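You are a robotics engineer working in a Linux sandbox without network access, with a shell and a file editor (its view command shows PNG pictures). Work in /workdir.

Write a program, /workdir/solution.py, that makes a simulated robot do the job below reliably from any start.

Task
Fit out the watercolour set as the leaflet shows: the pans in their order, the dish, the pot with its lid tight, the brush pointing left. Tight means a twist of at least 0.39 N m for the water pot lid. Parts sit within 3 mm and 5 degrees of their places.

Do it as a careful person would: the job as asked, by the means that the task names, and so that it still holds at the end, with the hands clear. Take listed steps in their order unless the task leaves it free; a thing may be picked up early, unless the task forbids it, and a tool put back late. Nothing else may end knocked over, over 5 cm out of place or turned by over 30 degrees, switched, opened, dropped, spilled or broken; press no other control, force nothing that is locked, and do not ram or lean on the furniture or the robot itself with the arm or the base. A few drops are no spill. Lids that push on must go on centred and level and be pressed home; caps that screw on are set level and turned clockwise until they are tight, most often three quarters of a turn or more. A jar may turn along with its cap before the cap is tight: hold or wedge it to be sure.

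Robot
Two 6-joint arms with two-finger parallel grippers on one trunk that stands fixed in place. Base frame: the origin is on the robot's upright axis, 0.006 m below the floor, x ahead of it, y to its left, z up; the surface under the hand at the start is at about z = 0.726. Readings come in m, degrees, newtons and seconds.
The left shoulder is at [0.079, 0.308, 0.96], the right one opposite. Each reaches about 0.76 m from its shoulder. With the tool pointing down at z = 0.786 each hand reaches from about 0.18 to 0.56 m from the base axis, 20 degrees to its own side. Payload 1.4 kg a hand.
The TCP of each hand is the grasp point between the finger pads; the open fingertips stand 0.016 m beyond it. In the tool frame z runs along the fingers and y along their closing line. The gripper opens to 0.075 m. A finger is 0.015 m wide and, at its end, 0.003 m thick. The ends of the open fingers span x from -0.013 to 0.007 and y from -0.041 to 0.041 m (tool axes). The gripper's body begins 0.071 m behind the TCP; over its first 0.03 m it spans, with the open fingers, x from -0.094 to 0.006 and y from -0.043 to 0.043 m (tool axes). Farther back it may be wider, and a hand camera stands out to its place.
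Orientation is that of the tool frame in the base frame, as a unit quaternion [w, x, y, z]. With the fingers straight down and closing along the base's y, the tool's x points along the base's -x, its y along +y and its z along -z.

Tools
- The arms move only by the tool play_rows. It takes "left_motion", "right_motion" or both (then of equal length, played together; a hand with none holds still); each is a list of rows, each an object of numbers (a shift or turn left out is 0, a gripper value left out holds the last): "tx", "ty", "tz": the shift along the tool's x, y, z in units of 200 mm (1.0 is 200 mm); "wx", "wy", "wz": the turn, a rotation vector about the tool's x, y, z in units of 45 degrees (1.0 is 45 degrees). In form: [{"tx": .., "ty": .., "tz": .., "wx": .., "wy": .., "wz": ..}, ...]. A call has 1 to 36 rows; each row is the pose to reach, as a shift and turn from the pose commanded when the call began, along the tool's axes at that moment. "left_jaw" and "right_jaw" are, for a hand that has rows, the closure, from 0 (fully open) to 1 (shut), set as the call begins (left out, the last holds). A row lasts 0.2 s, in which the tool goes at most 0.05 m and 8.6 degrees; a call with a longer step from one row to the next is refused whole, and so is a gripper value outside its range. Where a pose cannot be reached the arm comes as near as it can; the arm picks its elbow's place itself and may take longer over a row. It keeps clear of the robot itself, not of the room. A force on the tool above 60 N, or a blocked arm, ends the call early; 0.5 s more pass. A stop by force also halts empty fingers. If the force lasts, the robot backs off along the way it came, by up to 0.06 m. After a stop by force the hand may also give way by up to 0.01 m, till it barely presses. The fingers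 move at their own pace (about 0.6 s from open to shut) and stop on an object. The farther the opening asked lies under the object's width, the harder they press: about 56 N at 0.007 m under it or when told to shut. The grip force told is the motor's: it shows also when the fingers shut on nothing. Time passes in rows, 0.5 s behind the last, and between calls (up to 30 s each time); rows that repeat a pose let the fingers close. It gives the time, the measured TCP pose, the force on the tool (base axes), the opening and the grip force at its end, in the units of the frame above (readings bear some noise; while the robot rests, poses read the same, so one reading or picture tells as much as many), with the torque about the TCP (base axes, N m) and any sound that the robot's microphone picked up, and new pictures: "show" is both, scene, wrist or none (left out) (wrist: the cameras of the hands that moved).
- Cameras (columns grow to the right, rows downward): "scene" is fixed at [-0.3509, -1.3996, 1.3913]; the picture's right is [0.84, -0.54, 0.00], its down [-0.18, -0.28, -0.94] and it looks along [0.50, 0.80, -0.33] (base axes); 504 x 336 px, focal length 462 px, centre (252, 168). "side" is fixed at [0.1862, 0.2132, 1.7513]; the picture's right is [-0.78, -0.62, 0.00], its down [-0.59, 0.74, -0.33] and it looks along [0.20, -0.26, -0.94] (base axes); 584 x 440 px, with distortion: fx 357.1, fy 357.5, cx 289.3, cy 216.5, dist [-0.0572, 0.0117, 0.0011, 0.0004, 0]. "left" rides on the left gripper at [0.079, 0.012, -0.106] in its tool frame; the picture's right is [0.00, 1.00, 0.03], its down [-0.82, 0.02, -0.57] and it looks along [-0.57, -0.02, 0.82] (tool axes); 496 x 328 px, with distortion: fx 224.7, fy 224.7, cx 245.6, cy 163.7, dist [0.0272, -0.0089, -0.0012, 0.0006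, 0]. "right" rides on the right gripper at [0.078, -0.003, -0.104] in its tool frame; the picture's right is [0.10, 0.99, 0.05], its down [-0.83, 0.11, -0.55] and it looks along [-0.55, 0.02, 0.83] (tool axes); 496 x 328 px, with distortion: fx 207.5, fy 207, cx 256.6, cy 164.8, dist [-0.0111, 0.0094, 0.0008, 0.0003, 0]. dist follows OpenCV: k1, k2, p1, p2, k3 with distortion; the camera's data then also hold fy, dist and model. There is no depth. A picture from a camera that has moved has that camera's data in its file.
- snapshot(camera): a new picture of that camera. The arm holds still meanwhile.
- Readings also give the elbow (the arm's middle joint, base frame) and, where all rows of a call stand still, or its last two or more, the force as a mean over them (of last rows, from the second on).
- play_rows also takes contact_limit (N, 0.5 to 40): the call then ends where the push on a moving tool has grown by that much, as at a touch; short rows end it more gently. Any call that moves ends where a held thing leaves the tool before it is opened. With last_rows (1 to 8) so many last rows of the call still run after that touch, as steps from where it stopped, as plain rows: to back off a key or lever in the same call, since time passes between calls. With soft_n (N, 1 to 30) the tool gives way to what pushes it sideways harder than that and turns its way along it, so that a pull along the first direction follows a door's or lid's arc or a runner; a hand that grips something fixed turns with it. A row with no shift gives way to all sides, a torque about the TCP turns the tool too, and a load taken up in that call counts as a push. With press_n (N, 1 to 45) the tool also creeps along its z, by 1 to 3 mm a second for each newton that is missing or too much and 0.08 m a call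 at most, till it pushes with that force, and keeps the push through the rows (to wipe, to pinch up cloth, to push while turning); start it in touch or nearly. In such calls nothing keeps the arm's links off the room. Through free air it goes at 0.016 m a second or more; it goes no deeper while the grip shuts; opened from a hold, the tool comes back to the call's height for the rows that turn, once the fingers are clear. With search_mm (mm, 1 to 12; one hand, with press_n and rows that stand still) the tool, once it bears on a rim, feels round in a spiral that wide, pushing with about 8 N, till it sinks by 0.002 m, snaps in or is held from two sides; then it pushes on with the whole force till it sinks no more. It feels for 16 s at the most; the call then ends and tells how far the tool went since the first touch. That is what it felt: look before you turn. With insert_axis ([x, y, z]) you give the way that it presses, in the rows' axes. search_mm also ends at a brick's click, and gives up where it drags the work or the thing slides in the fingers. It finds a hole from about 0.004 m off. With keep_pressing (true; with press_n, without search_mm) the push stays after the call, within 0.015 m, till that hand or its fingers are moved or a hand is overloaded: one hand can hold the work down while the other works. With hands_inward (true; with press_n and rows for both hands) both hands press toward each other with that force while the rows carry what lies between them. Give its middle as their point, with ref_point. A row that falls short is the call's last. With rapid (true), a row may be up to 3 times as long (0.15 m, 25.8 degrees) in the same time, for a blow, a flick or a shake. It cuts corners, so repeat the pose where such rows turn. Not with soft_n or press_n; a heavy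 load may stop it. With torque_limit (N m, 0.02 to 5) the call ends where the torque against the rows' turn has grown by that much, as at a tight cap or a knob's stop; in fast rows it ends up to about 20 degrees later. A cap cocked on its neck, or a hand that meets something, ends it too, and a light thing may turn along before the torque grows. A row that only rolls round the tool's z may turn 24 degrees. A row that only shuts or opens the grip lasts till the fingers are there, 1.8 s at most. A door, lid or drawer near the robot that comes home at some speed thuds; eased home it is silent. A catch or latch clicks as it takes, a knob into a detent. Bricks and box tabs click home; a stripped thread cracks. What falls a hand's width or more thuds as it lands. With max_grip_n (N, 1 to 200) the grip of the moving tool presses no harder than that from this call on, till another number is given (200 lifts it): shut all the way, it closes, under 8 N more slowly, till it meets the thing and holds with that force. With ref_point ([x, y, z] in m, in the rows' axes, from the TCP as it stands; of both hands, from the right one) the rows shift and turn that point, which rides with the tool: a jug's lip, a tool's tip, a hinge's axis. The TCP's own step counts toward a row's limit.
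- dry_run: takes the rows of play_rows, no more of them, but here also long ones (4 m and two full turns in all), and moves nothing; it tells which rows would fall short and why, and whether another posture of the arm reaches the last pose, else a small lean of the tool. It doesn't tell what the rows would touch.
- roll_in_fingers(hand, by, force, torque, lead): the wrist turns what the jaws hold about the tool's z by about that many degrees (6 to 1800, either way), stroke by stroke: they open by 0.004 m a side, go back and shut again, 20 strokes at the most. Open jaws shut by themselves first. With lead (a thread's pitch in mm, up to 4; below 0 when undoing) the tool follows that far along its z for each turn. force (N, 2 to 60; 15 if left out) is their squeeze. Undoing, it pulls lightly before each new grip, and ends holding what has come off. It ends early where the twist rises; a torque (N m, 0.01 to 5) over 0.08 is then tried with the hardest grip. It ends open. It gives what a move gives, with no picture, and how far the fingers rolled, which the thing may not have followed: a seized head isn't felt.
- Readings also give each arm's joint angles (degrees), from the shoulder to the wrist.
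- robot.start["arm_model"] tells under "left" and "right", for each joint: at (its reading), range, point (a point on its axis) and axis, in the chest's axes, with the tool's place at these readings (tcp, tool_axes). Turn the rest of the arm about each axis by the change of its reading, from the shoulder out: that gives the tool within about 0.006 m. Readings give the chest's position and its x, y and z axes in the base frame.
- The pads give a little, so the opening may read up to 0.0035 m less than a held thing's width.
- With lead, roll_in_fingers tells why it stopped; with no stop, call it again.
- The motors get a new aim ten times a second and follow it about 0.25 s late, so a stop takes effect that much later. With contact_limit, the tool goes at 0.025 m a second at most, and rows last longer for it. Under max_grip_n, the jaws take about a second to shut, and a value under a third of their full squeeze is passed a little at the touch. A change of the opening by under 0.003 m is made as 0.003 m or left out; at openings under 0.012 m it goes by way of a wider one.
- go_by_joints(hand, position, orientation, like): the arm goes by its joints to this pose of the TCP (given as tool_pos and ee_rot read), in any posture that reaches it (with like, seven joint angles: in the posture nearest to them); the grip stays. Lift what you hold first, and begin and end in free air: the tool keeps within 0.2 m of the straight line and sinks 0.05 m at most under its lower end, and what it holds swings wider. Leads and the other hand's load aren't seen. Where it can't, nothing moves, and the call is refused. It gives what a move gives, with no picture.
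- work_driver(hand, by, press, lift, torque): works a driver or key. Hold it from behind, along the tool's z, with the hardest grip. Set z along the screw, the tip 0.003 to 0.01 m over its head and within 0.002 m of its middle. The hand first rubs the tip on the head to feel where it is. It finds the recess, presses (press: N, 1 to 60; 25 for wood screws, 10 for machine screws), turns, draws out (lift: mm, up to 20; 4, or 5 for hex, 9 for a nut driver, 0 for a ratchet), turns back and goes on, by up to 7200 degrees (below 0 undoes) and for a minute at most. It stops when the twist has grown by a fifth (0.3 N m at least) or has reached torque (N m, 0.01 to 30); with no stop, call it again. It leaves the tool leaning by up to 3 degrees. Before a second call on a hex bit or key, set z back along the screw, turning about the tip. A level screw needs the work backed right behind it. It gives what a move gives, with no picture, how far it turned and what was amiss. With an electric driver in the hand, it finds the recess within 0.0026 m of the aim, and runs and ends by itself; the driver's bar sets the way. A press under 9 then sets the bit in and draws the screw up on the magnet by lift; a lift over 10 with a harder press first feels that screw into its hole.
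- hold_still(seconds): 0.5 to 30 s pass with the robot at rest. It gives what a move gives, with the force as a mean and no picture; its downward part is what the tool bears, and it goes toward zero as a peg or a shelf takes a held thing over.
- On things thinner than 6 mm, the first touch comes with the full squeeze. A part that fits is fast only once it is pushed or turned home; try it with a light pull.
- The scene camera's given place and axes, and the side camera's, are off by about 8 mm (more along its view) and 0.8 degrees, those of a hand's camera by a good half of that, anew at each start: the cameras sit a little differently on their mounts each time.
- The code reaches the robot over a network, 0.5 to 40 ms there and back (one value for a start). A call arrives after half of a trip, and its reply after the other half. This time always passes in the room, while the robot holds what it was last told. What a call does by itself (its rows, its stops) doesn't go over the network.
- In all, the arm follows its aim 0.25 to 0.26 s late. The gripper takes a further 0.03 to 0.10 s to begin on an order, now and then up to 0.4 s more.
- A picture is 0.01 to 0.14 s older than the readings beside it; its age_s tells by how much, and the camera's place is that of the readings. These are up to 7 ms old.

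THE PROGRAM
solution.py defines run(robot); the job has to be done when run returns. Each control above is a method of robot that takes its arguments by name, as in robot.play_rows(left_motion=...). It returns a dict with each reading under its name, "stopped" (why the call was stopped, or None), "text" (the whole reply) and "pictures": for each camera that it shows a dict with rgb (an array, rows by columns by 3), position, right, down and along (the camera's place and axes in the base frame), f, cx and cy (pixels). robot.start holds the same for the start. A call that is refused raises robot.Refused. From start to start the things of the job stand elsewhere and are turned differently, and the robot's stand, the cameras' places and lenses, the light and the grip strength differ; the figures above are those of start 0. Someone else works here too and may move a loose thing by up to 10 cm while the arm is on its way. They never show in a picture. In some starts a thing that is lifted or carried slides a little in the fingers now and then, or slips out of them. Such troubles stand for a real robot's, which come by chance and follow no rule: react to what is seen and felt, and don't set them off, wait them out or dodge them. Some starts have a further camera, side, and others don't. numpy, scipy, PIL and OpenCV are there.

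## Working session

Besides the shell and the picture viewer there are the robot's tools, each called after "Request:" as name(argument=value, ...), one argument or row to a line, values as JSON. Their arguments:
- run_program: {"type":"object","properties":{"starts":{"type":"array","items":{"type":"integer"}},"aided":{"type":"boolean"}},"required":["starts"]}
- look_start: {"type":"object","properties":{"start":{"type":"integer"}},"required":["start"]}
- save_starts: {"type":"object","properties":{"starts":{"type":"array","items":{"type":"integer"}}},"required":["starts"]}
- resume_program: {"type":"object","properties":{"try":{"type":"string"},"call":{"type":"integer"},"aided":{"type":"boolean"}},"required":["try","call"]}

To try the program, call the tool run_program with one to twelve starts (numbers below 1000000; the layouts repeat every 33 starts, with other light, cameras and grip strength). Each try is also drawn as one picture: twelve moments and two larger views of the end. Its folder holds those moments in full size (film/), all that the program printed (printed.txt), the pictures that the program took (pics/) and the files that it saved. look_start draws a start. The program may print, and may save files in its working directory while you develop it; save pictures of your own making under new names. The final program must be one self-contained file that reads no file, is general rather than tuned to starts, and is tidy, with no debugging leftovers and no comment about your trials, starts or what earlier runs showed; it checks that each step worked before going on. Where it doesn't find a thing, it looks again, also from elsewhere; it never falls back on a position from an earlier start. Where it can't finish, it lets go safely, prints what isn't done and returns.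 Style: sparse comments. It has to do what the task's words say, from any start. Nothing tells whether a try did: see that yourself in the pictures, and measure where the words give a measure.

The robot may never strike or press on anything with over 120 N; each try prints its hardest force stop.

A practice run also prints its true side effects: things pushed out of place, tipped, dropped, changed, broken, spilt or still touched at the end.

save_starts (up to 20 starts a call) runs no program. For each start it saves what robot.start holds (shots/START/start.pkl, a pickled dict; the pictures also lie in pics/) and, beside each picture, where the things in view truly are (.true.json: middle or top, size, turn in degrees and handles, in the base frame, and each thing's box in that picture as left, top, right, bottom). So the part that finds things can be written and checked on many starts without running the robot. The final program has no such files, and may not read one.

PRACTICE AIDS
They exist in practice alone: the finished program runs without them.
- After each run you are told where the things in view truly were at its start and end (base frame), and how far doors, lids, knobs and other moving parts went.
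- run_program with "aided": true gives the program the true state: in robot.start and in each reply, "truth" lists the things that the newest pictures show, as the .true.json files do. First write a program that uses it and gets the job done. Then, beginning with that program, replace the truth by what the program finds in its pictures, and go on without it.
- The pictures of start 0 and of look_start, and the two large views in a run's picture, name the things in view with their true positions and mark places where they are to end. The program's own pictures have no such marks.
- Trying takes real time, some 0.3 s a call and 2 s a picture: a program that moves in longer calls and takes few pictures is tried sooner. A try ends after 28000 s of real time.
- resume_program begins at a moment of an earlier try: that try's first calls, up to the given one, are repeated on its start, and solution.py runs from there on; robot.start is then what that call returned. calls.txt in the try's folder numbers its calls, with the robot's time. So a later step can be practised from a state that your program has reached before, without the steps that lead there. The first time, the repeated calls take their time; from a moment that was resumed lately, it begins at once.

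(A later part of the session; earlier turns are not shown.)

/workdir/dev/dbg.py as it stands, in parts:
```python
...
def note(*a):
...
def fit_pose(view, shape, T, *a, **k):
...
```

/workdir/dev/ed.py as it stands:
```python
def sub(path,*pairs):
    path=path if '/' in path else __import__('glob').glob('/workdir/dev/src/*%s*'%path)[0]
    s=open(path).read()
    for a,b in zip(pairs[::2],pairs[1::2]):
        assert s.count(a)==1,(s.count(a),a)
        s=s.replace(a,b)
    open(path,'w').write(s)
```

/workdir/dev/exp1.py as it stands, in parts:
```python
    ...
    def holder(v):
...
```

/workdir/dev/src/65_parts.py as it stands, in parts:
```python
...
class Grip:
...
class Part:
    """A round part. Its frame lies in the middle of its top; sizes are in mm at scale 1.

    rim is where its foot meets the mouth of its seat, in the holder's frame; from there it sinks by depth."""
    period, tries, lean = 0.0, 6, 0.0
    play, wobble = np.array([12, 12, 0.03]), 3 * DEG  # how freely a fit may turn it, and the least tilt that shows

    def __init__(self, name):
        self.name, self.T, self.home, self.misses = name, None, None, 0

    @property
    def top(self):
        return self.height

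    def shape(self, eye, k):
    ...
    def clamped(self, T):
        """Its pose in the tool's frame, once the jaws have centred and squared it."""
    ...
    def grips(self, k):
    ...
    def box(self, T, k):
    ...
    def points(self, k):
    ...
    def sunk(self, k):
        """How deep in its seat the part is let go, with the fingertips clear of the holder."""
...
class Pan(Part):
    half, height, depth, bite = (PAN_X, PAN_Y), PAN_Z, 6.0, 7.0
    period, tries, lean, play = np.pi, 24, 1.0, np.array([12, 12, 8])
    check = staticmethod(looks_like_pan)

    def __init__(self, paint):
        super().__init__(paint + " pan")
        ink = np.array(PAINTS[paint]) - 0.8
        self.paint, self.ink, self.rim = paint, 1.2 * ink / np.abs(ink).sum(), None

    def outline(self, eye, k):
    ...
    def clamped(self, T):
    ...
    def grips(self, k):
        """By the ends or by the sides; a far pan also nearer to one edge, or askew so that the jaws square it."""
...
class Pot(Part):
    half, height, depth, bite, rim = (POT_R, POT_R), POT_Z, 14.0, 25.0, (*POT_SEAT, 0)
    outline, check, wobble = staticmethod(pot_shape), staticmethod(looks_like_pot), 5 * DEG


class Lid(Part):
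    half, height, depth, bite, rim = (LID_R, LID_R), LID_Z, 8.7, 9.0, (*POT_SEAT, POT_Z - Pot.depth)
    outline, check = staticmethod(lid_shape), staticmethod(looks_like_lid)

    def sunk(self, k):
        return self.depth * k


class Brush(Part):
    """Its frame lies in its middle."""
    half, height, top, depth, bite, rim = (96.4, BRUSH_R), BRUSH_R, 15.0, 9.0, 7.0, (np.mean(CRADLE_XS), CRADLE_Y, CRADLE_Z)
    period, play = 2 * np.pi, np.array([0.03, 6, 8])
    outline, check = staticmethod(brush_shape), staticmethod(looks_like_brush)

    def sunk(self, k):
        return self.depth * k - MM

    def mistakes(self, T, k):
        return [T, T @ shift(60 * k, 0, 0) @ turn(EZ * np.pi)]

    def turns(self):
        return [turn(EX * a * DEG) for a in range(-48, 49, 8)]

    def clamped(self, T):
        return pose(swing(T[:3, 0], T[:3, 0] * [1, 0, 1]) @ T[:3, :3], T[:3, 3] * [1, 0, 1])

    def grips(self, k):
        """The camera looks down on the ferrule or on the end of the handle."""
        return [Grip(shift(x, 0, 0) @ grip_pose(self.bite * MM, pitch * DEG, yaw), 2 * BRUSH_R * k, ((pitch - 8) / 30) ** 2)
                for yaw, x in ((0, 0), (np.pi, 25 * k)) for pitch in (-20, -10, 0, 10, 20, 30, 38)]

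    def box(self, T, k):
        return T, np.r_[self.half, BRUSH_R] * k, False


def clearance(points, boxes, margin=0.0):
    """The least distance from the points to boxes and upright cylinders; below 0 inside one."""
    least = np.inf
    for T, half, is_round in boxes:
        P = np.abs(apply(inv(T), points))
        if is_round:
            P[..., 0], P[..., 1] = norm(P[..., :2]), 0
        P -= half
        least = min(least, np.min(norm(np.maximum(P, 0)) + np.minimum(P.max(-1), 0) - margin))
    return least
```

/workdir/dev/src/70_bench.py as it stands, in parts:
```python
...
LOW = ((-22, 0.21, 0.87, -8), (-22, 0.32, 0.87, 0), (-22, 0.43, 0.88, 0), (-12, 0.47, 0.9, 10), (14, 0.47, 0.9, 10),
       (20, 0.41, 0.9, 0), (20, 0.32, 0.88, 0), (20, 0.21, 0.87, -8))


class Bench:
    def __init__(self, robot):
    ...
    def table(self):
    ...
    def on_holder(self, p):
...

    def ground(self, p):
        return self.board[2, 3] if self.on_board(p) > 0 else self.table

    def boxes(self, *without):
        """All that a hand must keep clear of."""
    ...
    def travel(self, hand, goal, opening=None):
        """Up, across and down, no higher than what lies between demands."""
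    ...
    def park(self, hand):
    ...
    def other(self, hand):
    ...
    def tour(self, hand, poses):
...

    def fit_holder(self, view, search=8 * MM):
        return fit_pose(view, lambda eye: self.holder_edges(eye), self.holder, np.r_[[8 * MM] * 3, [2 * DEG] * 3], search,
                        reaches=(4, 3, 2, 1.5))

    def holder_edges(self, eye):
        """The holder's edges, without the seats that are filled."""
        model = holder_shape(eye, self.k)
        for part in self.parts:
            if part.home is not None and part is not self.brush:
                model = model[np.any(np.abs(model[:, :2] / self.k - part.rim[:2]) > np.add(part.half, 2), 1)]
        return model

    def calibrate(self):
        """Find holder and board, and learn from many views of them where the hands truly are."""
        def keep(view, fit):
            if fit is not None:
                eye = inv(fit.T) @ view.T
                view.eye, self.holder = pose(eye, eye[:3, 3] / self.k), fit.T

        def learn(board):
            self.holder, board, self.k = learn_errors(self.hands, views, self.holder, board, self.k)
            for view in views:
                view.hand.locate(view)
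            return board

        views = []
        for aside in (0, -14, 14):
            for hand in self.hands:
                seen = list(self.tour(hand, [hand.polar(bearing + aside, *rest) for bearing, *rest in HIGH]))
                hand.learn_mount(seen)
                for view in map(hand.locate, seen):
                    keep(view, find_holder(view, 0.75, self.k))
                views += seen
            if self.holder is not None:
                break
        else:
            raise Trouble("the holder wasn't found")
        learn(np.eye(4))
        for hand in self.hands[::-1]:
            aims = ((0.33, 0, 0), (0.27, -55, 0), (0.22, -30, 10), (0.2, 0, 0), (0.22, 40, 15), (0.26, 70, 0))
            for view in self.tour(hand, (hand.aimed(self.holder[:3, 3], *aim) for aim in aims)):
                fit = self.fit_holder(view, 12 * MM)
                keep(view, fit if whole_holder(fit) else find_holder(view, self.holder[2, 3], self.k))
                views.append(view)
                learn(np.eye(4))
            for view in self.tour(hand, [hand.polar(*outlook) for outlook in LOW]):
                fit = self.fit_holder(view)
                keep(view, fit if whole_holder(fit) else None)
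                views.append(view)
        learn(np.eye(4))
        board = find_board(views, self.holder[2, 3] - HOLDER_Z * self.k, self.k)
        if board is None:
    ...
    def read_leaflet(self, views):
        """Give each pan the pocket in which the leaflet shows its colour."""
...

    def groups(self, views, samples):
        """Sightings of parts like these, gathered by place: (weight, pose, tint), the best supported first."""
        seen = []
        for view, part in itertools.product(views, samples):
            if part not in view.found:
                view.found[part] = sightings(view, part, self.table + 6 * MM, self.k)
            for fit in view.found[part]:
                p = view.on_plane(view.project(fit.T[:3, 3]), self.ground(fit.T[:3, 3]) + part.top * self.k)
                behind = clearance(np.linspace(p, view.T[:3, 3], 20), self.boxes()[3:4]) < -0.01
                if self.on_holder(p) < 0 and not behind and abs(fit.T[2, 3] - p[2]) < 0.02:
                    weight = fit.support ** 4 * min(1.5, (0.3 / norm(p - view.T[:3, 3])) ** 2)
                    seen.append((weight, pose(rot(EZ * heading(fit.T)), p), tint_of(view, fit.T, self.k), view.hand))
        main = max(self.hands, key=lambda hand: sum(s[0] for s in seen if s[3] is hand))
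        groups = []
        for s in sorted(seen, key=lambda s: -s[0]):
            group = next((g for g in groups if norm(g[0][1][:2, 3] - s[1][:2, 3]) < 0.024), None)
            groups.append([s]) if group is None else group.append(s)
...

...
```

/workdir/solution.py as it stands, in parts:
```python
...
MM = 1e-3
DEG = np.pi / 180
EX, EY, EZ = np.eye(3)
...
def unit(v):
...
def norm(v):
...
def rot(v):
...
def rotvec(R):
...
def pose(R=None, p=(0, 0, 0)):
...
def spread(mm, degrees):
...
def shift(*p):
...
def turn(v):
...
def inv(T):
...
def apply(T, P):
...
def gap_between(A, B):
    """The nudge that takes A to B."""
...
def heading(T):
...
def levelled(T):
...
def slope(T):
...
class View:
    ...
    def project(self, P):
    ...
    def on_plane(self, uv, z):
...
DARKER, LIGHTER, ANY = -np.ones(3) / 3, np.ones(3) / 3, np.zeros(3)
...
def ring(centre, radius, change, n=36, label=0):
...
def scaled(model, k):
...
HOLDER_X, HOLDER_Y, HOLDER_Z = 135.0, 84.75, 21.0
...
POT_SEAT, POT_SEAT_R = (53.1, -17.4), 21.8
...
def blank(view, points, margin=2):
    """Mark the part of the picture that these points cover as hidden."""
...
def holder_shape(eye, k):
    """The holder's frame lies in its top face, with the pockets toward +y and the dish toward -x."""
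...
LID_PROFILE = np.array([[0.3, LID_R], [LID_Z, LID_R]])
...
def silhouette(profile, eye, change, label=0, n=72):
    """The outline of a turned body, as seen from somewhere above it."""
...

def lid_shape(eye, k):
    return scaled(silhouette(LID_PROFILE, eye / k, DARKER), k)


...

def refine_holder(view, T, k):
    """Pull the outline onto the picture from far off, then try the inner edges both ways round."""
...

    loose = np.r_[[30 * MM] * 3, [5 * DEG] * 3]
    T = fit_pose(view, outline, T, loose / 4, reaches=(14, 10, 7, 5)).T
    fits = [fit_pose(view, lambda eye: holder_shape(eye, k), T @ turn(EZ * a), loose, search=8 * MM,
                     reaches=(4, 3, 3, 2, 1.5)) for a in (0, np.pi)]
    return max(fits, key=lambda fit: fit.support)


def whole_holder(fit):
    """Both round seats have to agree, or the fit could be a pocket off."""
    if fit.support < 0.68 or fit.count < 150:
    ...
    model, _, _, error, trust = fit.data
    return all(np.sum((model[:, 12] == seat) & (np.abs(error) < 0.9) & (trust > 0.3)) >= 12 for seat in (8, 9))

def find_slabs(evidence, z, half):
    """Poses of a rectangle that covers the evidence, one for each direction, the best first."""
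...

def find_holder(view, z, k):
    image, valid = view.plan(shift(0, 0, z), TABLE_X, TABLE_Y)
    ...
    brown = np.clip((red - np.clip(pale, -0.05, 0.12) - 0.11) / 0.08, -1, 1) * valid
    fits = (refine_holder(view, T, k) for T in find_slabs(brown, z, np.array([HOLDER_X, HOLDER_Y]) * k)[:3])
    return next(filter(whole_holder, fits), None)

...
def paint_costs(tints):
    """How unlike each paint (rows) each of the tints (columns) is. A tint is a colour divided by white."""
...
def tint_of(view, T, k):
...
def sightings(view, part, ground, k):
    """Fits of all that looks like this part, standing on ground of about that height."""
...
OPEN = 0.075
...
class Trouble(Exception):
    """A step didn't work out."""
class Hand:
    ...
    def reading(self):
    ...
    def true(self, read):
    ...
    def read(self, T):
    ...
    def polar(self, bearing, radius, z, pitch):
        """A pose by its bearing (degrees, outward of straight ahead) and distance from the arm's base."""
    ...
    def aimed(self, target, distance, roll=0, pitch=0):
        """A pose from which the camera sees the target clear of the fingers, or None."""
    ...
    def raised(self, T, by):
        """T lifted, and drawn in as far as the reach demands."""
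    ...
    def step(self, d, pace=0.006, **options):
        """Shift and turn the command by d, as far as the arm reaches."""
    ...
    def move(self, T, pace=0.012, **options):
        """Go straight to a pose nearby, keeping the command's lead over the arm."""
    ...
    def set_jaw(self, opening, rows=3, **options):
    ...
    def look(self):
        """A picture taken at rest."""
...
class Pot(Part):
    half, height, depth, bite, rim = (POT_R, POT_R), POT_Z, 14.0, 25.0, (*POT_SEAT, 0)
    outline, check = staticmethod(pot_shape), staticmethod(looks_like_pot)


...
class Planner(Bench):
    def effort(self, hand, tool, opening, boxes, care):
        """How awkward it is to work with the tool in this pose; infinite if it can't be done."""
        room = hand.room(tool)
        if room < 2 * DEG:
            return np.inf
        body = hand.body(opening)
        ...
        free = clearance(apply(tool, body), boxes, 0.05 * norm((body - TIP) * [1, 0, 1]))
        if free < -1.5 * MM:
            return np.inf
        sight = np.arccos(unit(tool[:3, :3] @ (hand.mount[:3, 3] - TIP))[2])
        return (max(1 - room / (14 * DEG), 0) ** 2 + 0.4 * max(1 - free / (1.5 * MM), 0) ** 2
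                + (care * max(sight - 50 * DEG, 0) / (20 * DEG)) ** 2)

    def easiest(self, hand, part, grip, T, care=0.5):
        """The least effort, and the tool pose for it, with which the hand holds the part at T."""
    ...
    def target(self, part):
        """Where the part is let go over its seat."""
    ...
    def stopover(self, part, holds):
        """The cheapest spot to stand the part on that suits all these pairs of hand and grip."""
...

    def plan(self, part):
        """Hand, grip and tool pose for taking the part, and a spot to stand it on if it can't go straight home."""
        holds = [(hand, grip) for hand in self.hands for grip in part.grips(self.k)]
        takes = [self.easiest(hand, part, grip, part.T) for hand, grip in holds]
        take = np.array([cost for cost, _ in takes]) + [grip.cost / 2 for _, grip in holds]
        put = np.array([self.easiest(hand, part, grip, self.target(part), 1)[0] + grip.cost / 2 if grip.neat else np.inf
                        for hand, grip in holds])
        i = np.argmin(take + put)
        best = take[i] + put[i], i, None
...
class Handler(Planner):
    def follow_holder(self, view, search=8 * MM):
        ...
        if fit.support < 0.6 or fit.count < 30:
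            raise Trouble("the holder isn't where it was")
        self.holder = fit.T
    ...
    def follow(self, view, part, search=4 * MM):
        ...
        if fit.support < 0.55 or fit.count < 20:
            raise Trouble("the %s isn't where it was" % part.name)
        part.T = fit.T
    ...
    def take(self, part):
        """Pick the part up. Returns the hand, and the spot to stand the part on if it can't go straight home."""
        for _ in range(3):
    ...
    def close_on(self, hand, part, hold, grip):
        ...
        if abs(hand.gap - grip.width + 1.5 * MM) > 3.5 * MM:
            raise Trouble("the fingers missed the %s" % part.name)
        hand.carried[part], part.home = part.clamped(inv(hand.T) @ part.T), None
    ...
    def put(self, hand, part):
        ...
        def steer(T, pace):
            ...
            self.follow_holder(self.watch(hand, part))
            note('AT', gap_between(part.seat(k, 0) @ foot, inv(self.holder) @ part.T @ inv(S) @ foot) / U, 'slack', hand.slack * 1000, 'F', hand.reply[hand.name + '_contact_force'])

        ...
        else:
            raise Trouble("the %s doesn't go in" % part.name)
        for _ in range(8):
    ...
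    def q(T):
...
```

```bash
cd /workdir/dev && python - <<'E'
from ed import sub
sub('shapes','''def lid_shape(eye, k):
    return scaled(silhouette(LID_PROFILE, eye / k, DARKER), k)''','''def lid_shape(eye, k, change=DARKER):
    return scaled(silhouette(LID_PROFILE, eye / k, change), k)''')
sub('parts','''    period, tries, lean = 0.0, 6, 0.0
    play, wobble = np.array([12, 12, 0.03]), 3 * DEG  # how freely a fit may turn it, and the least tilt that shows
''','''    period, tries, lean, leeway = 0.0, 6, 0.0, 2.0
    play = np.array([12, 12, 0.03])  # how freely a fit may turn it about its axes
''','''    outline, check, wobble = staticmethod(pot_shape), staticmethod(looks_like_pot), 5 * DEG
''','''    outline, check = staticmethod(pot_shape), staticmethod(looks_like_pot)
''','self.name, self.T, self.home, self.misses = name, None, None, 0','self.name, self.T, self.home = name, None, None',
'PAN_Z, 6.0, 7.0','PAN_Z, 6.0, 6.3','period, play = 2 * np.pi, np.array([0.03, 6, 8])','period, leeway, play = 2 * np.pi, 0.7, np.array([0.03, 6, 8])',
'''staticmethod(looks_like_lid)

''','''staticmethod(looks_like_lid)

    def shape(self, eye, k):
        return lid_shape(eye, k, ANY)

''')
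s=open('src/65_parts.py').read(); s=s[:s.index('def clearance')]+'''def distances(points, box):
    """How far the points lie from a box or an upright cylinder; below 0 inside it."""
    T, half, is_round = box
    P = np.abs(apply(inv(T), points))
    if is_round:
        P[..., 0], P[..., 1] = norm(P[..., :2]), 0
    P -= half
    return norm(np.maximum(P, 0)) + np.minimum(P.max(-1), 0)


def clearance(points, boxes, margin=0.0):
    return min((np.min(distances(points, box) - margin) for box in boxes), default=np.inf)
'''
open('src/65_parts.py','w').write(s)
sub('detect','''def refine_holder(view, T, k):''','''def refine_holder(view, T, k, shape):''',
'''    fits = [fit_pose(view, lambda eye: holder_shape(eye, k), T @ turn(EZ * a), loose, search=8 * MM,
                     reaches=(4, 3, 3, 2, 1.5)) for a in (0, np.pi)]''','''    fits = [fit_pose(view, shape, T @ turn(EZ * a), loose, 8 * MM, reaches=(4, 3, 3, 2, 1.5)) for a in (0, np.pi)]''',
'loose = np.r_[[30 * MM] * 3, [5 * DEG] * 3]','loose = spread(30, 5)',
'''def whole_holder(fit):
    """Both round seats have to agree, or the fit could be a pocket off."""''','''def whole_holder(fit, seats=(8, 9)):
    """The empty round seats have to agree, or the fit could be a pocket off."""''','for seat in (8, 9))','for seat in seats)',
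'def find_holder(view, z, k):','def find_holder(view, z, k, shape, seats):',
'''    fits = (refine_holder(view, T, k) for T in find_slabs(brown, z, np.array([HOLDER_X, HOLDER_Y]) * k)[:3])
    return next(filter(whole_holder, fits), None)''','''    fits = (refine_holder(view, T, k, shape) for T in find_slabs(brown, z, np.array([HOLDER_X, HOLDER_Y]) * k)[:3])
    return next((fit for fit in fits if whole_holder(fit, seats)), None)''')
s=open('src/70_bench.py').read(); a=s.index('    def fit_holder'); b=s.index('    def calibrate')
s=s[:a]+'''    def holder_edges(self, eye):
        """The edges of the holder and of the pans in it, without those that seated parts hide."""
        seated = [part for part in self.parts if part.home is not None]
        models = [holder_shape(eye, self.k)]
        for pan in (part for part in seated if part in self.pans):
            at = pan.seat(self.k)[:3, 3]
            models.append(pan.outline(eye - at, self.k)[::3] + np.r_[at, np.zeros(9), 30 + seated.index(pan)])
        model = np.vstack(models)
        sight = model[:, None, :3] + unit(eye - model[:, None, :3]) * np.arange(0, 0.08, 4 * MM)[:, None]
        shown = np.ones(len(model), bool)
        for i, part in enumerate(seated):
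            shown &= (distances(sight, part.box(part.home, self.k)).min(1) > 1.8 * MM) | (model[:, 12] == 30 + i)
        return model[shown]

    def fit_holder(self, view, search=8 * MM):
        return fit_pose(view, self.holder_edges, self.holder, spread(8, 2), search, reaches=(4, 3, 2, 1.5))

    def spot_holder(self, view):
        """The whole holder, near where it was or anywhere in the view; None if it isn't plainly there."""
        seats = [seat for seat, part in ((8, self.dish), (9, self.pot)) if part.home is None]
        if self.holder is None:
            return find_holder(view, 0.75, self.k, self.holder_edges, seats)
        fit = self.fit_holder(view, 12 * MM)
        return fit if whole_holder(fit, seats) else find_holder(view, self.holder[2, 3], self.k, self.holder_edges, seats)

'''+s[b:]
open('src/70_bench.py','w').write(s)
sub('bench','keep(view, find_holder(view, 0.75, self.k))','keep(view, self.spot_holder(view))',
'''                fit = self.fit_holder(view, 12 * MM)
                keep(view, fit if whole_holder(fit) else find_holder(view, self.holder[2, 3], self.k))
''','''                keep(view, self.spot_holder(view))
''','''    def ground(self, p):
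        return''','''    def ground(self, p):
        if self.on_holder(p) > 0:
            return self.holder[2, 3]
        return''')
s=open('src/70_bench.py').read(); a=s.index('    def groups')
s=s[:a]+'''    def groups(self, views, samples, anywhere):
        """Sightings of parts like these, gathered by place: (weight, pose, tint), the best supported first."""
        seen = []
        levels = [self.table + 6 * MM] + [self.holder[2, 3] - 3 * MM] * anywhere
        for view, part in itertools.product(views, samples):
            if part not in view.found:
                view.found[part] = [fit for z in levels for fit in sightings(view, part, z, self.k)]
            for fit in view.found[part]:
                p = view.on_plane(view.project(fit.T[:3, 3]), self.ground(fit.T[:3, 3]) + part.top * self.k)
                behind = clearance(np.linspace(p, view.T[:3, 3], 20), self.boxes()[3:4]) < -0.01
                if (anywhere or self.on_holder(p) < 0) and not behind and abs(fit.T[2, 3] - p[2]) < 0.02:
                    weight = fit.support ** 4 * min(1.5, (0.3 / norm(p - view.T[:3, 3])) ** 2)
                    seen.append((weight, pose(rot(EZ * heading(fit.T)), p), tint_of(view, fit.T, self.k), view.hand))
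        main = max(self.hands, key=lambda hand: sum(s[0] for s in seen if s[3] is hand))
        groups = []
        for s in sorted(seen, key=lambda s: -s[0]):
            group = next((g for g in groups if norm(g[0][1][:2, 3] - s[1][:2, 3]) < 0.024), None)
            groups.append([s]) if group is None else group.append(s)
        out = []
        for group in groups:
            weights = np.array([s[0] for s in group])
            T = pose(group[0][1], np.average([s[1][:3, 3] for s in group], 0, weights ** 3))
            # Glare only ever adds white, so the deeper tints are the truer ones.
            tints = sorted([s[2] for s in group if s[3] is main] or [s[2] for s in group], key=min)
            out.append((weights.sum(), T, tints[len(tints) // 4]))
        return sorted(out, key=lambda g: -g[0])

    def assign(self, views, wanted):
        """Set the poses of the wanted parts, and of their kin, from the views. Returns those that weren't found."""
        sure = []
        for kin in [self.pans] + [[part] for part in self.parts[8:]]:
            if not set(kin) & set(wanted):
                continue
            painted = kin is self.pans
            anywhere = any(part.T is not None for part in kin if part in wanted)
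            groups = self.groups(views, kin[:1] + kin[3:5], anywhere)[:20]
            cost = np.full((len(kin), len(groups) + len(kin)), 1.0)
            for (i, part), (j, (weight, T, tint)) in itertools.product(enumerate(kin), enumerate(groups)):
                stayed = part.T is not None and norm(part.T[:2, 3] - T[:2, 3]) < 0.016
                cost[i, j] = (0.6 / (1 + weight) + painted * paint_costs([tint])[i, 0]
                              + (part not in wanted) * (0.08 - 0.3 * stayed) + (part.home is not None and not stayed))
            for i, j in zip(*linear_sum_assignment(cost)):
                if j < len(groups) and groups[j][0] > 0.9 and kin[i].home is None:
                    kin[i].T = groups[j][1]
                    sure.append(kin[i])
                note('assign', kin[i].name, cost[i, j], j < len(groups) and (groups[j][0], groups[j][1][:3, 3] * 1000, groups[j][2]))
        return [part for part in wanted if part not in sure]

    def nearest_hand(self, p):
        return min(self.hands, key=lambda hand: norm(p[:2] - hand.chain.base[:2]) - bool(hand.carried))

    def search(self, wanted, views=()):
        """Look for these parts: in the views at hand, around where they last were, then all over the table."""
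        rounds = []
        for p in (np.r_[part.T[:2, 3], self.board[2, 3] + 0.02] for part in wanted if part.T is not None):
            hand = self.nearest_hand(p)
            rounds.append((hand, [hand.aimed(p, 0.24, roll) for roll in (-30, 0, 30)]))
            rounds.append((hand, [hand.aimed(q, 0.2) for q in ring(p, 0.1, ANY, 6)[:, :3] if q[0] > 0.22]))
        hands = self.hands[::-1] if wanted[0] not in self.pans else self.hands
        rounds += [(hand, [hand.polar(*outlook) for outlook in tour]) for tour in (WIDE, LOW) for hand in hands]
        views = list(views)
        wanted = self.assign(views, wanted)
        for hand, poses in rounds:
            if wanted:
                views += self.tour(hand, poses)
                wanted = self.assign(views, wanted)
        if wanted:
            raise Trouble("not found: " + ", ".join(part.name for part in wanted))
'''
open('src/70_bench.py','w').write(s)
sub('bench','''(20, 0.21, 0.87, -8))
''','''(20, 0.21, 0.87, -8))
WIDE = ((-38, 0.33, 0.87, 0), (-36, 0.46, 0.88, 10), (-22, 0.55, 0.88, 22), (0, 0.55, 0.88, 22), (16, 0.55, 0.88, 22),
        (32, 0.44, 0.88, 5), (40, 0.3, 0.87, 0), (0, 0.4, 0.86, 0), (0, 0.28, 0.86, -5))
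''')
sub('plan','''        if room < 2 * DEG:
            return np.inf''','''        if room < -0.5 * DEG:
            return np.inf''','''        if free < -1.5 * MM:
            return np.inf''','''        if free < -5 * MM:
            return np.inf''','''                + (care * max(sight - 50 * DEG, 0) / (20 * DEG)) ** 2)''','''                + (care * max(sight - 50 * DEG, 0) / (20 * DEG)) ** 2 + 6 * (room < 2 * DEG or free < -1.5 * MM))''',
'''        holds = [(hand, grip) for hand in self.hands for grip in part.grips(self.k)]
        takes =''','''        holds, put = self.ways_home(part)
        takes =''','''        put = np.array([self.easiest(hand, part, grip, self.target(part), 1)[0] + grip.cost / 2 if grip.neat else np.inf
                        for hand, grip in holds])
''','','''    def plan(self, part):''','''    def ways_home(self, part):
        """All pairs of hand and grip, and what it costs to seat the part with each."""
        holds = [(hand, grip) for hand in self.hands for grip in part.grips(self.k)]
        return holds, np.array([self.easiest(hand, part, grip, self.target(part), 1)[0] + grip.cost / 2
                                if grip.neat else np.inf for hand, grip in holds])

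    def plan(self, part):''')
E
cat > src/85_handle.py <<'E'
# ---------------------------------------------------------------- taking and putting

GENTLE = 1.0 * MM  # a row's length where a touch is to be expected


def within(d, across, height, degrees):
    return norm(d[:2]) < across * MM and abs(d[2]) < height * MM and norm(d[3:]) < degrees * DEG


def across_sight(view, A, B):
    """How far two poses lie apart across the line of sight, where a picture is exact, and along it."""
    sight, d = unit(A[:3, 3] - view.T[:3, 3]), B[:3, 3] - A[:3, 3]
    return norm(np.cross(d, sight)), abs(d @ sight)


class Handler(Planner):
    def set_holder(self, T):
        self.holder = T
        for part in self.parts:
            if part.home is not None:
                part.T = T @ part.home

    def follow_holder(self, view, search=8 * MM):
        free = view.free.copy()
        for part in self.parts:
            if part.T is not None and part.home is None and self.on_holder(part.T[:3, 3]) > -0.02:
                blank(view, apply(part.T, part.points(self.k)))
        fit = max((self.fit_holder(view, reach) for reach in (0, search)), key=lambda fit: fit.closeness)
        view.free = free
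        note('holder', fit.support, fit.count, gap_between(self.holder, fit.T) / U)
        if fit.support < 0.55 or fit.count < 30:
            raise Trouble("the holder isn't where it was")
        self.set_holder(fit.T)

    def follow(self, view, part, search, steady=False):
        """Bring the part's pose up to date. It keeps its tilt, a steady one its place too, unless plainly changed."""
        def shape(eye):
            model = part.shape(eye, self.k)
            P = apply(part.T, model[:, :3])
            return model[(self.on_holder(P) < 0) | (apply(inv(self.holder), P)[:, 2] > 2.5 * MM)]

        turns = np.array([0, -6, 6]) * DEG if part.period and search > 5 * MM else (0,)
        fit = fit_pose(view, shape, part.T, spread(6, part.play * EZ + 0.03), search, turns)
        loose = fit_pose(view, shape, fit.T, spread(6, part.play), reaches=(5, 4, 3, 2, 1.5))
        note(part.name, fit.support, fit.count, gap_between(part.T, fit.T) / U, 'loose', loose.closeness - fit.closeness, slope(inv(fit.T) @ loose.T) / DEG)
        if slope(inv(fit.T) @ loose.T) > 3 * DEG and loose.closeness > fit.closeness + 0.1:
            fit = loose
        if fit.support < 0.55 or fit.count < 20:
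            raise Trouble("the %s isn't where it was" % part.name)
        if not steady or fit is loose or across_sight(view, part.T, fit.T)[0] > 0.7 * MM:
            part.T = fit.T

    def watch(self, hand, part, search=5 * MM, steady=False):
        view = hand.look()
        if part in hand.carried:
            part.T = view.tool @ hand.carried[part]
        self.follow(view, part, search, steady)
        if part in hand.carried:
            hand.carried[part] = inv(view.tool) @ part.T
        return view

    def take(self, part):
        """Pick the part up. Returns the hand, and the spot to stand the part on if it can't go straight home."""
        for _ in range(3):
            hand, grip, tool, spot = self.plan(part)
            planned, hold = part.T, inv(part.T) @ tool
            self.park(self.other(hand))
            self.travel(hand, hand.raised(tool, 0.05 + part.bite * MM), OPEN)
            self.watch(hand, part, 18 * MM)
            if within(gap_between(planned, part.T), 8, 8, 5):
                break
        self.close_on(hand, part, hold, grip)
        hand.move(hand.raised(hand.T, 0.022), 4 * MM)
        self.watch(hand, part, 8 * MM)
        return hand, spot

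    def close_on(self, hand, part, hold, grip):
        for above, across, height, pace in ((part.bite + 10, 2, 4, 12 * MM), (0, 2.5, 1, 2.5 * MM)):
            for _ in range(6):
                d = gap_between(hand.T, hand.raised(part.T @ hold, above * MM))
                note('reach', above, d / U)
                if within(d, across, height, 2):
                    break
                hand.step(d, pace, opening=grip.opening)
                self.watch(hand, part)
            if not within(d, 6, 5, 6):
                raise Trouble("the %s is out of reach" % part.name)
        hand.set_jaw(0, 5, max_grip_n=40)
        note('gap', hand.gap * 1000, grip.width * 1000)
        if abs(hand.gap - grip.width + 1.5 * MM) > 3.5 * MM:
            raise Trouble("the fingers missed the %s" % part.name)
        hand.carried[part], part.home = part.clamped(inv(hand.T) @ part.T), None

    def let_go(self, hand, part):
        part.T = hand.T @ hand.carried[part]
        hand.carried.clear()
        hand.set_jaw(hand.gap + 7 * MM, 4)
        hand.step(EZ * (part.bite + 6) * MM, 4 * MM)
        hand.move(hand.raised(hand.T, 0.02), opening=OPEN)

    def as_held(self, hand, part):
        return Grip(inv(hand.carried[part]), hand.gap, 0, 3 * MM)

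    def stand(self, hand, part, spot=None):
        """Stand the part on the spot, or on another if the hand can't reach that one as it holds the part."""
        held = self.as_held(hand, part)
        if spot is None or self.easiest(hand, part, held, spot)[0] > 5:
            holds, costs = self.ways_home(part)
            found = (self.stopover(part, [(hand, held)] + after)[1] for after in ([holds[costs.argmin()]], []))
            spot = next((T for T in found if T is not None), None)
            if spot is None:
                raise Trouble("there is no room to put the %s down" % part.name)
        tool = self.easiest(hand, part, held, spot)[1]
        spot = tool @ hand.carried[part]
        self.travel(hand, hand.raised(tool, 0.012))
        with contextlib.suppress(Trouble):
            self.watch(hand, part, 8 * MM)
        hand.move(spot @ inv(hand.carried[part]), GENTLE)
        self.let_go(hand, part)
        part.T = levelled(part.T)

    def insert(self, hand, part):
        """Lower the part into its seat, one corner first if it leans, and stand it upright there."""
        k = self.k
        cost, tool = self.easiest(hand, part, self.as_held(hand, part), self.target(part), 1)
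        if cost == np.inf:
            raise Trouble("the %s can't be seated as it is held" % part.name)
        S, foot = inv(self.target(part)) @ tool @ hand.carried[part], shift(0, 0, -part.height * k)

        def goal(above, aside=(0, 0), lean=0):
            tipped = pose(rot(np.array([-3.2 * corner[1], 5 * corner[0], 0]) * lean * DEG), np.r_[aside, 0] * MM)
            return self.holder @ part.seat(k, above * MM) @ foot @ tipped @ inv(foot) @ S

        def off(T):
            return gap_between(part.T @ inv(S) @ foot, T @ inv(S) @ foot)

        def height():
            return -off(goal(0))[:3] @ self.holder[:3, 2]

        def steer(T, pace=GENTLE):
            d = gap_between(hand.T, T @ inv(hand.carried[part]))
            if pace == GENTLE:
                if not within(off(T), 9, 20, 14):
                    raise Trouble("the %s has strayed from its seat" % part.name)
                d[2] = max(d[2], -hand.slack - max(height(), 0))
            hand.step(d, pace)
            self.follow_holder(self.watch(hand, part, steady=pace == GENTLE))
            note('AT', gap_between(part.seat(k, 0) @ foot, inv(self.holder) @ part.T @ inv(S) @ foot) / U, 'slack', hand.slack * 1000, 'F', hand.reply[hand.name + '_contact_force'])

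        boxes, efforts = self.boxes(*hand.carried), {}
        for corner in itertools.product((-part.lean, part.lean), repeat=2):
            efforts[corner] = self.effort(hand, goal(0, lean=1) @ inv(hand.carried[part]), hand.gap, boxes, 1)
        corner = np.array(min(efforts, key=efforts.get))
        note('corner', corner, cost)
        self.travel(hand, hand.raised(goal(0, -1.3 * corner, 1) @ inv(hand.carried[part]), 0.024))
        self.follow_holder(self.watch(hand, part, 8 * MM), 16 * MM)
        for _ in range(7):
            steer(goal(5, -1.3 * corner, 1), 4 * MM)
            if within(off(goal(5, -1.3 * corner, 1)), 1, 2, 1.2):
                break
        steer(goal(-1, -1.3 * corner, 1))
        for i in range(9):
            if height() < -2.2 * MM:
                break
            steer(goal(-3.5, (0.5 + 0.15 * i) * corner + 0.2 * i * rot(EZ * 2.4 * i)[:2, 0], 1))
        else:
            raise Trouble("the %s doesn't go in" % part.name)
        for _ in range(7):
            steer(goal(-part.sunk(k) / MM))
            if within(off(goal(-part.sunk(k) / MM)), part.leeway, 1.5, 2):
                break

    def check_seat(self, view, part):
        """Note where the part lies at its seat, and whether that is home."""
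        part.home = None
        self.follow_holder(view)
        self.follow(view, part, 8 * MM)
        seat = self.holder @ part.seat(self.k)
        across, along = across_sight(view, seat, part.T)
        turned = min(norm(rotvec(inv(seat @ S) @ part.T) * (part.play > 1)) for S in part.turns())
        note('HOME', part.name, across * 1000, along * 1000, turned / DEG, gap_between(part.seat(self.k), inv(self.holder) @ part.T)[:3] * 1000)
        if across < 1.5 * MM and along < 3.5 * MM and turned < 4 * DEG:
            part.home = inv(self.holder) @ part.T

    def put(self, hand, part):
        self.insert(hand, part)
        self.let_go(hand, part)
        part.T = self.holder @ part.seat(self.k)
        self.check_seat(hand.look(), part)
E
cat > src/90_job.py <<'E'
# ---------------------------------------------------------------- the job

class Job(Handler):
    def find_holder_again(self):
        for distance, roll in ((0.26, 0), (0.33, -40), (0.33, 40), (0.22, 0)):
            hand = self.nearest_hand(self.holder[:3, 3])
            for view in self.tour(hand, [hand.aimed(self.holder[:3, 3], distance, roll)]):
                if (fit := self.spot_holder(view)) is not None:
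                    return self.set_holder(fit.T)
        raise Trouble("the holder wasn't found again")

    def inspect(self, part):
        seat = self.holder @ part.seat(self.k)
        hand = self.nearest_hand(seat[:3, 3])
        for view in self.tour(hand, [hand.aimed(seat[:3, 3], 0.19, 0, 15)]):
            part.T = seat
            self.check_seat(view, part)

    def back_off(self, hand):
        """Lift the hand out of the work, with what it still holds."""
        hand.play([hand.command] * 7)
        for part, hold in hand.carried.items():
            part.T = hand.T @ hold
        if hand.gap < 6 * MM:
            hand.carried.clear()
        if not hand.carried:
            hand.set_jaw(hand.gap + 7 * MM)
        if hand.T[2, 3] < self.table + 0.11:
            hand.move(hand.raised(hand.T, 0.035), 4 * MM)

    def recover(self, part):
        """After a mishap: get clear, and see anew where the holder and the part are."""
        for hand in self.hands:
            self.back_off(hand)
        at_seat = part.T is not None and norm(gap_between(part.T, self.target(part))[:2]) < 0.015
        self.find_holder_again()
        for hand in self.hands:
            if part in hand.carried:
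                return self.stand(hand, part)
        if at_seat:
            with contextlib.suppress(Trouble):
                return self.inspect(part)
        self.search([part])

    def fit(self, part):
        upset = part.T is None
        for _ in range(9):
            try:
                if upset:
                    self.recover(part)
                upset = False
                if part.home is not None:
                    return
                hand, spot = self.take(part)
                if spot is None:
                    self.put(hand, part)
                else:
                    self.stand(hand, part, spot)
            except Trouble as trouble:
                note('TROUBLE', trouble)
                upset = True

    def survey(self):
        views = self.calibrate()
        self.read_leaflet(views)
        with contextlib.suppress(Trouble):
            self.search(self.parts, views)
E
cat > exp6.py <<'E'
def run(robot):
    b = Job(robot); b.survey(); b.fit(b.pot); lid = b.lid
    def st(tag):
        hand.look(); T = {t['name']: t for t in robot.truth}; r = hand.reply
        g = lambda n: (T[n]['centre'], T[n]['yaw'], T[n]['tilt']) if n in T else (0, 0, 0)
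        p, l = g('water pot'), g('water pot lid')
        note('ST', tag, 'F', r[hand.name + '_contact_force'], 'M', r[hand.name + '_ft_torque'], 'Mz', float(np.dot(r[hand.name + '_ft_torque'], -hand.reading[:3, 2])), 'slack', hand.slack * 1000, 'pot', p[1:], 'lid', l[0] and l[0][2], l[2], 'rel', (l[1] - p[1]) % 360, 'H', g('walnut paint holder'), 'call', robot.n)
    def about(a, T, v=EZ):
        c = apply(hand.T @ hold, (0, 0, 0)); return shift(c) @ turn(v * a) @ shift(-c) @ T
    def spin(a):
        n = int(np.ceil(abs(a) / (7 * DEG))); T = hand.true(hand.command)
        rows = [hand.read(about(a * i / n, T)) for i in range(1, n + 1)]; hand.play(rows + rows[-1:])
    def span(sign, most=70):
        a = 0
        while a < most and b.effort(hand, about(sign * (a + 10) * DEG, hand.T), 0.055, b.boxes(lid, b.pot), 0) < 1.5: a += 10
        return sign * a * DEG
    for _ in range(3):
        hand, spot = b.take(lid)
        if spot is None: break
        b.stand(hand, lid, spot)
    b.insert(hand, lid); hold = hand.carried[lid]; st('in'); total = 0
    def regrip():
        nonlocal hold
        hand.step(EZ * max(0, 0.004 - hand.slack)); lid.T = hand.T @ hold; hand.carried.clear(); hand.set_jaw(0.06)
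        spin(span(1, 140)); b.watch(hand, lid, 0.008)
        for _ in range(3):
            d = lid.T[:3, 3] - (hand.T @ hold)[:3, 3]; note('regrip', d * 1000)
            if norm(d) < 0.0012: break
            hand.step(d); b.watch(hand, lid)
        hand.set_jaw(0, 5, max_grip_n=200); hand.carried[lid] = hold
    while total < 500 * DEG:
        hand.step(EZ * (-hand.slack - 0.001), GENTLE); st('press'); a = span(-1, 140)
        for _ in range(2): spin(a / 2); st('turn')
        total -= a; regrip()
    for tilt in (0, 3, 6, 9):
        hand.step(EZ * (-hand.slack - 0.004), GENTLE); st('PRESS %d' % tilt)
        v = np.cross(EZ, unit((b.holder[:3, 3] - lid.T[:3, 3]) * [1, 1, 0])); c = apply(b.holder, np.r_[POT_SEAT, -7] * b.k)
        W = shift(c) @ turn(v * tilt * DEG) @ shift(-c)
        hand.move(W @ hand.T, GENTLE); st('tilted'); a = span(-1, 90)
        for _ in range(3):
            T = hand.true(hand.command); hand.play([hand.read(about(a / 3 * min(i, 8) / 8, T, W[:3, 2])) for i in range(1, 11)]); st('turn')
        hand.move(inv(W) @ hand.T, GENTLE); regrip()
    b.let_go(hand, lid); b.park(hand)
E
cat src/*.py exp6.py dbg.py > ../solution.py; python -c "import m"
```

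```text
(no output)
```

Request:
run_program(
  starts=[0,1,3,6],
  aided=true,
)

```text
start 0: the program ran to its end; ended at 559 s after 540 calls; force stops 0; side effects: none; picture: runs/017_start0/film.png
truly, at the start (base frame, m): walnut paint holder middle [0.452, -0.096, 0.752], turned -30.0 degrees; yellow paint pan middle [0.483, 0.063, 0.742], turned -14.0 degrees; orange paint pan middle [0.331, 0.147, 0.733], turned -95.0 degrees; red paint pan middle [0.659, 0.109, 0.742], turned 133.0 degrees; purple paint pan middle [0.641, 0.049, 0.742], turned 85.0 degrees; blue paint pan middle [0.552, 0.119, 0.742], turned 126.0 degrees; green paint pan middle [0.567, 0.055, 0.742], turned 85.0 degrees; brown paint pan middle [0.344, 0.085, 0.733], turned 156.0 degrees; black paint pan middle [0.559, 0.182, 0.742], turned 38.0 degrees; mixing dish middle [0.415, -0.289, 0.741], turned -68.0 degrees; water pot middle [0.386, -0.424, 0.75], turned -176.0 degrees; red paint brush middle [0.638, -0.337, 0.749], turned 85.0 degrees; water pot lid middle [0.546, -0.369, 0.741], turned 166.0 degrees; watercolour work board middle [0.561, -0.112, 0.738], turned -95.0 degrees; small blue t-shirt middle [0.596, -0.587, 0.761], its own corners (two of the hem, then the upper outer ends) [[0.528, -0.58, 0.728], [0.584, -0.584, 0.728], [0.617, -0.682, 0.728], [0.545, -0.5, 0.732]], the middle of its top edge [0.687, -0.599, 0.728], 21% lying open
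truly, at the end (base frame, m): walnut paint holder middle [0.453, -0.096, 0.752], turned -30.0 degrees; yellow paint pan middle [0.483, 0.063, 0.742], turned -14.0 degrees; orange paint pan middle [0.331, 0.147, 0.733], turned -95.0 degrees; red paint pan middle [0.659, 0.109, 0.742], turned 133.0 degrees; purple paint pan middle [0.641, 0.049, 0.742], turned 85.0 degrees; blue paint pan middle [0.553, 0.119, 0.742], turned 126.0 degrees; green paint pan middle [0.568, 0.055, 0.742], turned 85.0 degrees; brown paint pan middle [0.344, 0.085, 0.733], turned 156.0 degrees; black paint pan middle [0.559, 0.182, 0.742], turned 38.0 degrees; mixing dish middle [0.414, -0.289, 0.741], turned -68.0 degrees; water pot middle [0.489, -0.136, 0.765], turned 105.0 degrees; red paint brush middle [0.638, -0.336, 0.749], turned 85.0 degrees; water pot lid middle [0.489, -0.136, 0.786], turned 19.0 degrees; small blue t-shirt middle [0.596, -0.587, 0.761], its own corners (two of the hem, then the upper outer ends) [[0.528, -0.58, 0.728], [0.584, -0.584, 0.728], [0.617, -0.682, 0.728], [0.545, -0.5, 0.732]], the middle of its top edge [0.687, -0.599, 0.728], 21% lying open; small packing board middle [0.429, -0.537, 0.574], turned -95.0 degrees

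start 1: the program ran to its end; ended at 305 s after 278 calls; force stops 0; side effects: paints lid is still touched; picture: runs/017_start1/film.png
truly, at the start (base frame, m): walnut paint holder middle [0.335, -0.125, 0.745], turned -88.0 degrees; yellow paint pan middle [0.56, 0.079, 0.737], turned -107.0 degrees; orange paint pan middle [0.41, 0.249, 0.729], turned -175.0 degrees; red paint pan middle [0.494, 0.005, 0.737], turned 90.0 degrees; purple paint pan middle [0.307, 0.07, 0.729], turned 17.0 degrees; blue paint pan middle [0.57, 0.009, 0.737], turned -125.0 degrees; green paint pan middle [0.478, 0.18, 0.737], turned -145.0 degrees; brown paint pan middle [0.399, 0.147, 0.734], turned -59.0 degrees; black paint pan middle [0.497, 0.086, 0.737], turned -50.0 degrees; mixing dish middle [0.362, -0.333, 0.739], turned -116.0 degrees; water pot middle [0.295, -0.422, 0.745], turned 32.0 degrees; red paint brush middle [0.547, -0.384, 0.745], turned -100.0 degrees; water pot lid middle [0.45, -0.408, 0.736], turned 64.0 degrees; watercolour work board middle [0.487, -0.149, 0.733], turned -100.0 degrees; watercolour leaflet middle [0.716, -0.267, 0.844], turned -97.0 degrees
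truly, at the end (base frame, m): walnut paint holder middle [0.335, -0.125, 0.745], turned -88.0 degrees; yellow paint pan middle [0.56, 0.079, 0.737], turned -107.0 degrees; orange paint pan middle [0.41, 0.249, 0.729], turned -175.0 degrees; red paint pan middle [0.494, 0.005, 0.737], turned 90.0 degrees; purple paint pan middle [0.307, 0.07, 0.729], turned 17.0 degrees; blue paint pan middle [0.57, 0.009, 0.737], turned -125.0 degrees; green paint pan middle [0.478, 0.18, 0.737], turned -145.0 degrees; brown paint pan middle [0.399, 0.147, 0.734], turned -59.0 degrees; black paint pan middle [0.497, 0.086, 0.737], turned -50.0 degrees; mixing dish middle [0.362, -0.333, 0.739], turned -116.0 degrees; water pot middle [0.32, -0.177, 0.759], turned -37.0 degrees; red paint brush middle [0.547, -0.384, 0.745], turned -100.0 degrees; water pot lid middle [0.318, -0.177, 0.788], turned 127.0 degrees; watercolour work board middle [0.487, -0.149, 0.733], turned -100.0 degrees; watercolour leaflet middle [0.716, -0.267, 0.844], turned -97.0 degrees
Traceback (most recent call last):
  File "solution.py", line 1743, in run
    try: _run(_Spy(robot))
         ~~~~^^^^^^^^^^^^^
  File "solution.py", line 1681, in run
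    b.insert(hand, lid); hold = hand.carried[lid]; st('in'); total = 0
    ~~~~~~~~^^^^^^^^^^^
  File "solution.py", line 1571, in insert
    raise Trouble("the %s doesn't go in" % part.name)
<run_path>.Trouble: the lid doesn't go in

start 3: the program ran to its end; ended at 316 s after 272 calls; force stops 0; side effects: paints lid is still touched; paints holder does not stay where it was left; paints lid does not stay where it was left; picture: runs/017_start3/film.png
truly, at the start (base frame, m): walnut paint holder middle [0.447, -0.086, 0.745], turned -180.0 degrees; yellow paint pan middle [0.632, 0.231, 0.735], turned 78.0 degrees; orange paint pan middle [0.502, 0.294, 0.726], turned 90.0 degrees; red paint pan middle [0.716, 0.198, 0.735], turned 64.0 degrees; purple paint pan middle [0.672, 0.065, 0.735], turned -131.0 degrees; blue paint pan middle [0.579, 0.158, 0.735], turned 107.0 degrees; green paint pan middle [0.514, 0.097, 0.735], turned 118.0 degrees; brown paint pan middle [0.508, 0.166, 0.735], turned -122.0 degrees; black paint pan middle [0.589, 0.106, 0.735], turned -137.0 degrees; mixing dish middle [0.404, -0.247, 0.736], turned 113.0 degrees; water pot middle [0.398, -0.365, 0.751], turned -120.0 degrees; red paint brush middle [0.594, -0.312, 0.743], turned -104.0 degrees; water pot lid middle [0.511, -0.32, 0.734], turned 129.0 degrees; watercolour work board middle [0.551, -0.075, 0.731], turned -104.0 degrees; watercolour leaflet middle [0.775, -0.177, 0.851], turned -105.0 degrees; small blue t-shirt middle [0.513, -0.55, 0.754], its own corners (two of the hem, then the upper outer ends) [[0.447, -0.533, 0.721], [0.502, -0.546, 0.721], [0.519, -0.648, 0.721], [0.476, -0.456, 0.725]], the middle of its top edge [0.601, -0.577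, 0.721], 21% lying open
truly, at the end (base frame, m): walnut paint holder middle [0.445, -0.084, 0.746], turned 179.0 degrees; yellow paint pan middle [0.632, 0.231, 0.735], turned 78.0 degrees; orange paint pan middle [0.502, 0.294, 0.726], turned 90.0 degrees; red paint pan middle [0.716, 0.198, 0.735], turned 64.0 degrees; purple paint pan middle [0.672, 0.065, 0.735], turned -131.0 degrees; blue paint pan middle [0.579, 0.158, 0.735], turned 107.0 degrees; green paint pan middle [0.514, 0.097, 0.735], turned 118.0 degrees; brown paint pan middle [0.508, 0.166, 0.735], turned -122.0 degrees; black paint pan middle [0.589, 0.106, 0.735], turned -137.0 degrees; mixing dish middle [0.404, -0.247, 0.736], turned 113.0 degrees; water pot middle [0.392, -0.067, 0.757], turned 172.0 degrees; red paint brush middle [0.594, -0.312, 0.743], turned -104.0 degrees; water pot lid middle [0.391, -0.066, 0.786], turned 131.0 degrees; watercolour work board middle [0.551, -0.075, 0.731], turned -104.0 degrees; watercolour leaflet middle [0.775, -0.177, 0.851], turned -105.0 degrees
Traceback (most recent call last):
  File "solution.py", line 1743, in run
    try: _run(_Spy(robot))
         ~~~~^^^^^^^^^^^^^
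  File "solution.py", line 1681, in run
    b.insert(hand, lid); hold = hand.carried[lid]; st('in'); total = 0
    ~~~~~~~~^^^^^^^^^^^
  File "solution.py", line 1571, in insert
    raise Trouble("the %s doesn't go in" % part.name)
<run_path>.Trouble: the lid doesn't go in

start 6: the program ran to its end; ended at 337 s after 315 calls; force stops 0; side effects: paints lid is still touched; picture: runs/017_start6/film.png
truly, at the start (base frame, m): walnut paint holder middle [0.497, -0.059, 0.756], turned -168.0 degrees; yellow paint pan middle [0.425, 0.139, 0.745], turned 144.0 degrees; orange paint pan middle [0.398, 0.232, 0.745], turned -43.0 degrees; red paint pan middle [0.612, 0.104, 0.745], turned -28.0 degrees; purple paint pan middle [0.519, 0.11, 0.745], turned -90.0 degrees; blue paint pan middle [0.57, 0.159, 0.745], turned -43.0 degrees; green paint pan middle [0.531, 0.253, 0.745], turned -34.0 degrees; brown paint pan middle [0.561, 0.209, 0.745], turned -67.0 degrees; black paint pan middle [0.466, 0.067, 0.745], turned 154.0 degrees; mixing dish middle [0.467, -0.313, 0.744], turned -101.0 degrees; water pot middle [0.567, -0.408, 0.763], turned -12.0 degrees; red paint brush middle [0.714, -0.291, 0.754], turned 101.0 degrees; water pot lid middle [0.649, -0.318, 0.744], turned -94.0 degrees; watercolour work board middle [0.567, -0.081, 0.741], turned -79.0 degrees
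truly, at the end (base frame, m): walnut paint holder middle [0.496, -0.059, 0.756], turned -168.0 degrees; yellow paint pan middle [0.425, 0.139, 0.745], turned 144.0 degrees; orange paint pan middle [0.398, 0.232, 0.745], turned -43.0 degrees; red paint pan middle [0.612, 0.104, 0.745], turned -28.0 degrees; purple paint pan middle [0.519, 0.11, 0.745], turned -90.0 degrees; blue paint pan middle [0.57, 0.159, 0.745], turned -43.0 degrees; green paint pan middle [0.531, 0.253, 0.745], turned -34.0 degrees; brown paint pan middle [0.561, 0.209, 0.745], turned -67.0 degrees; black paint pan middle [0.466, 0.067, 0.745], turned 154.0 degrees; mixing dish middle [0.467, -0.313, 0.744], turned -101.0 degrees; water pot middle [0.438, -0.053, 0.771], turned 175.0 degrees; red paint brush middle [0.714, -0.291, 0.754], turned 101.0 degrees; water pot lid middle [0.44, -0.055, 0.802], turned -155.0 degrees; watercolour work board middle [0.567, -0.081, 0.741], turned -79.0 degrees; watercolour leaflet middle [0.822, -0.092, 0.86], turned -79.0 degrees; orange tea towel middle [0.76, 0.255, 0.753], its own corners [[0.763, 0.223, 0.73], [0.742, 0.284, 0.73], [0.733, 0.275, 0.752], [0.787, 0.236, 0.73]], 23% lying open
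Traceback (most recent call last):
  File "solution.py", line 1743, in run
    try: _run(_Spy(robot))
         ~~~~^^^^^^^^^^^^^
  File "solution.py", line 1681, in run
    b.insert(hand, lid); hold = hand.carried[lid]; st('in'); total = 0
    ~~~~~~~~^^^^^^^^^^^
  File "solution.py", line 1571, in insert
    raise Trouble("the %s doesn't go in" % part.name)
<run_path>.Trouble: the lid doesn't go in
```

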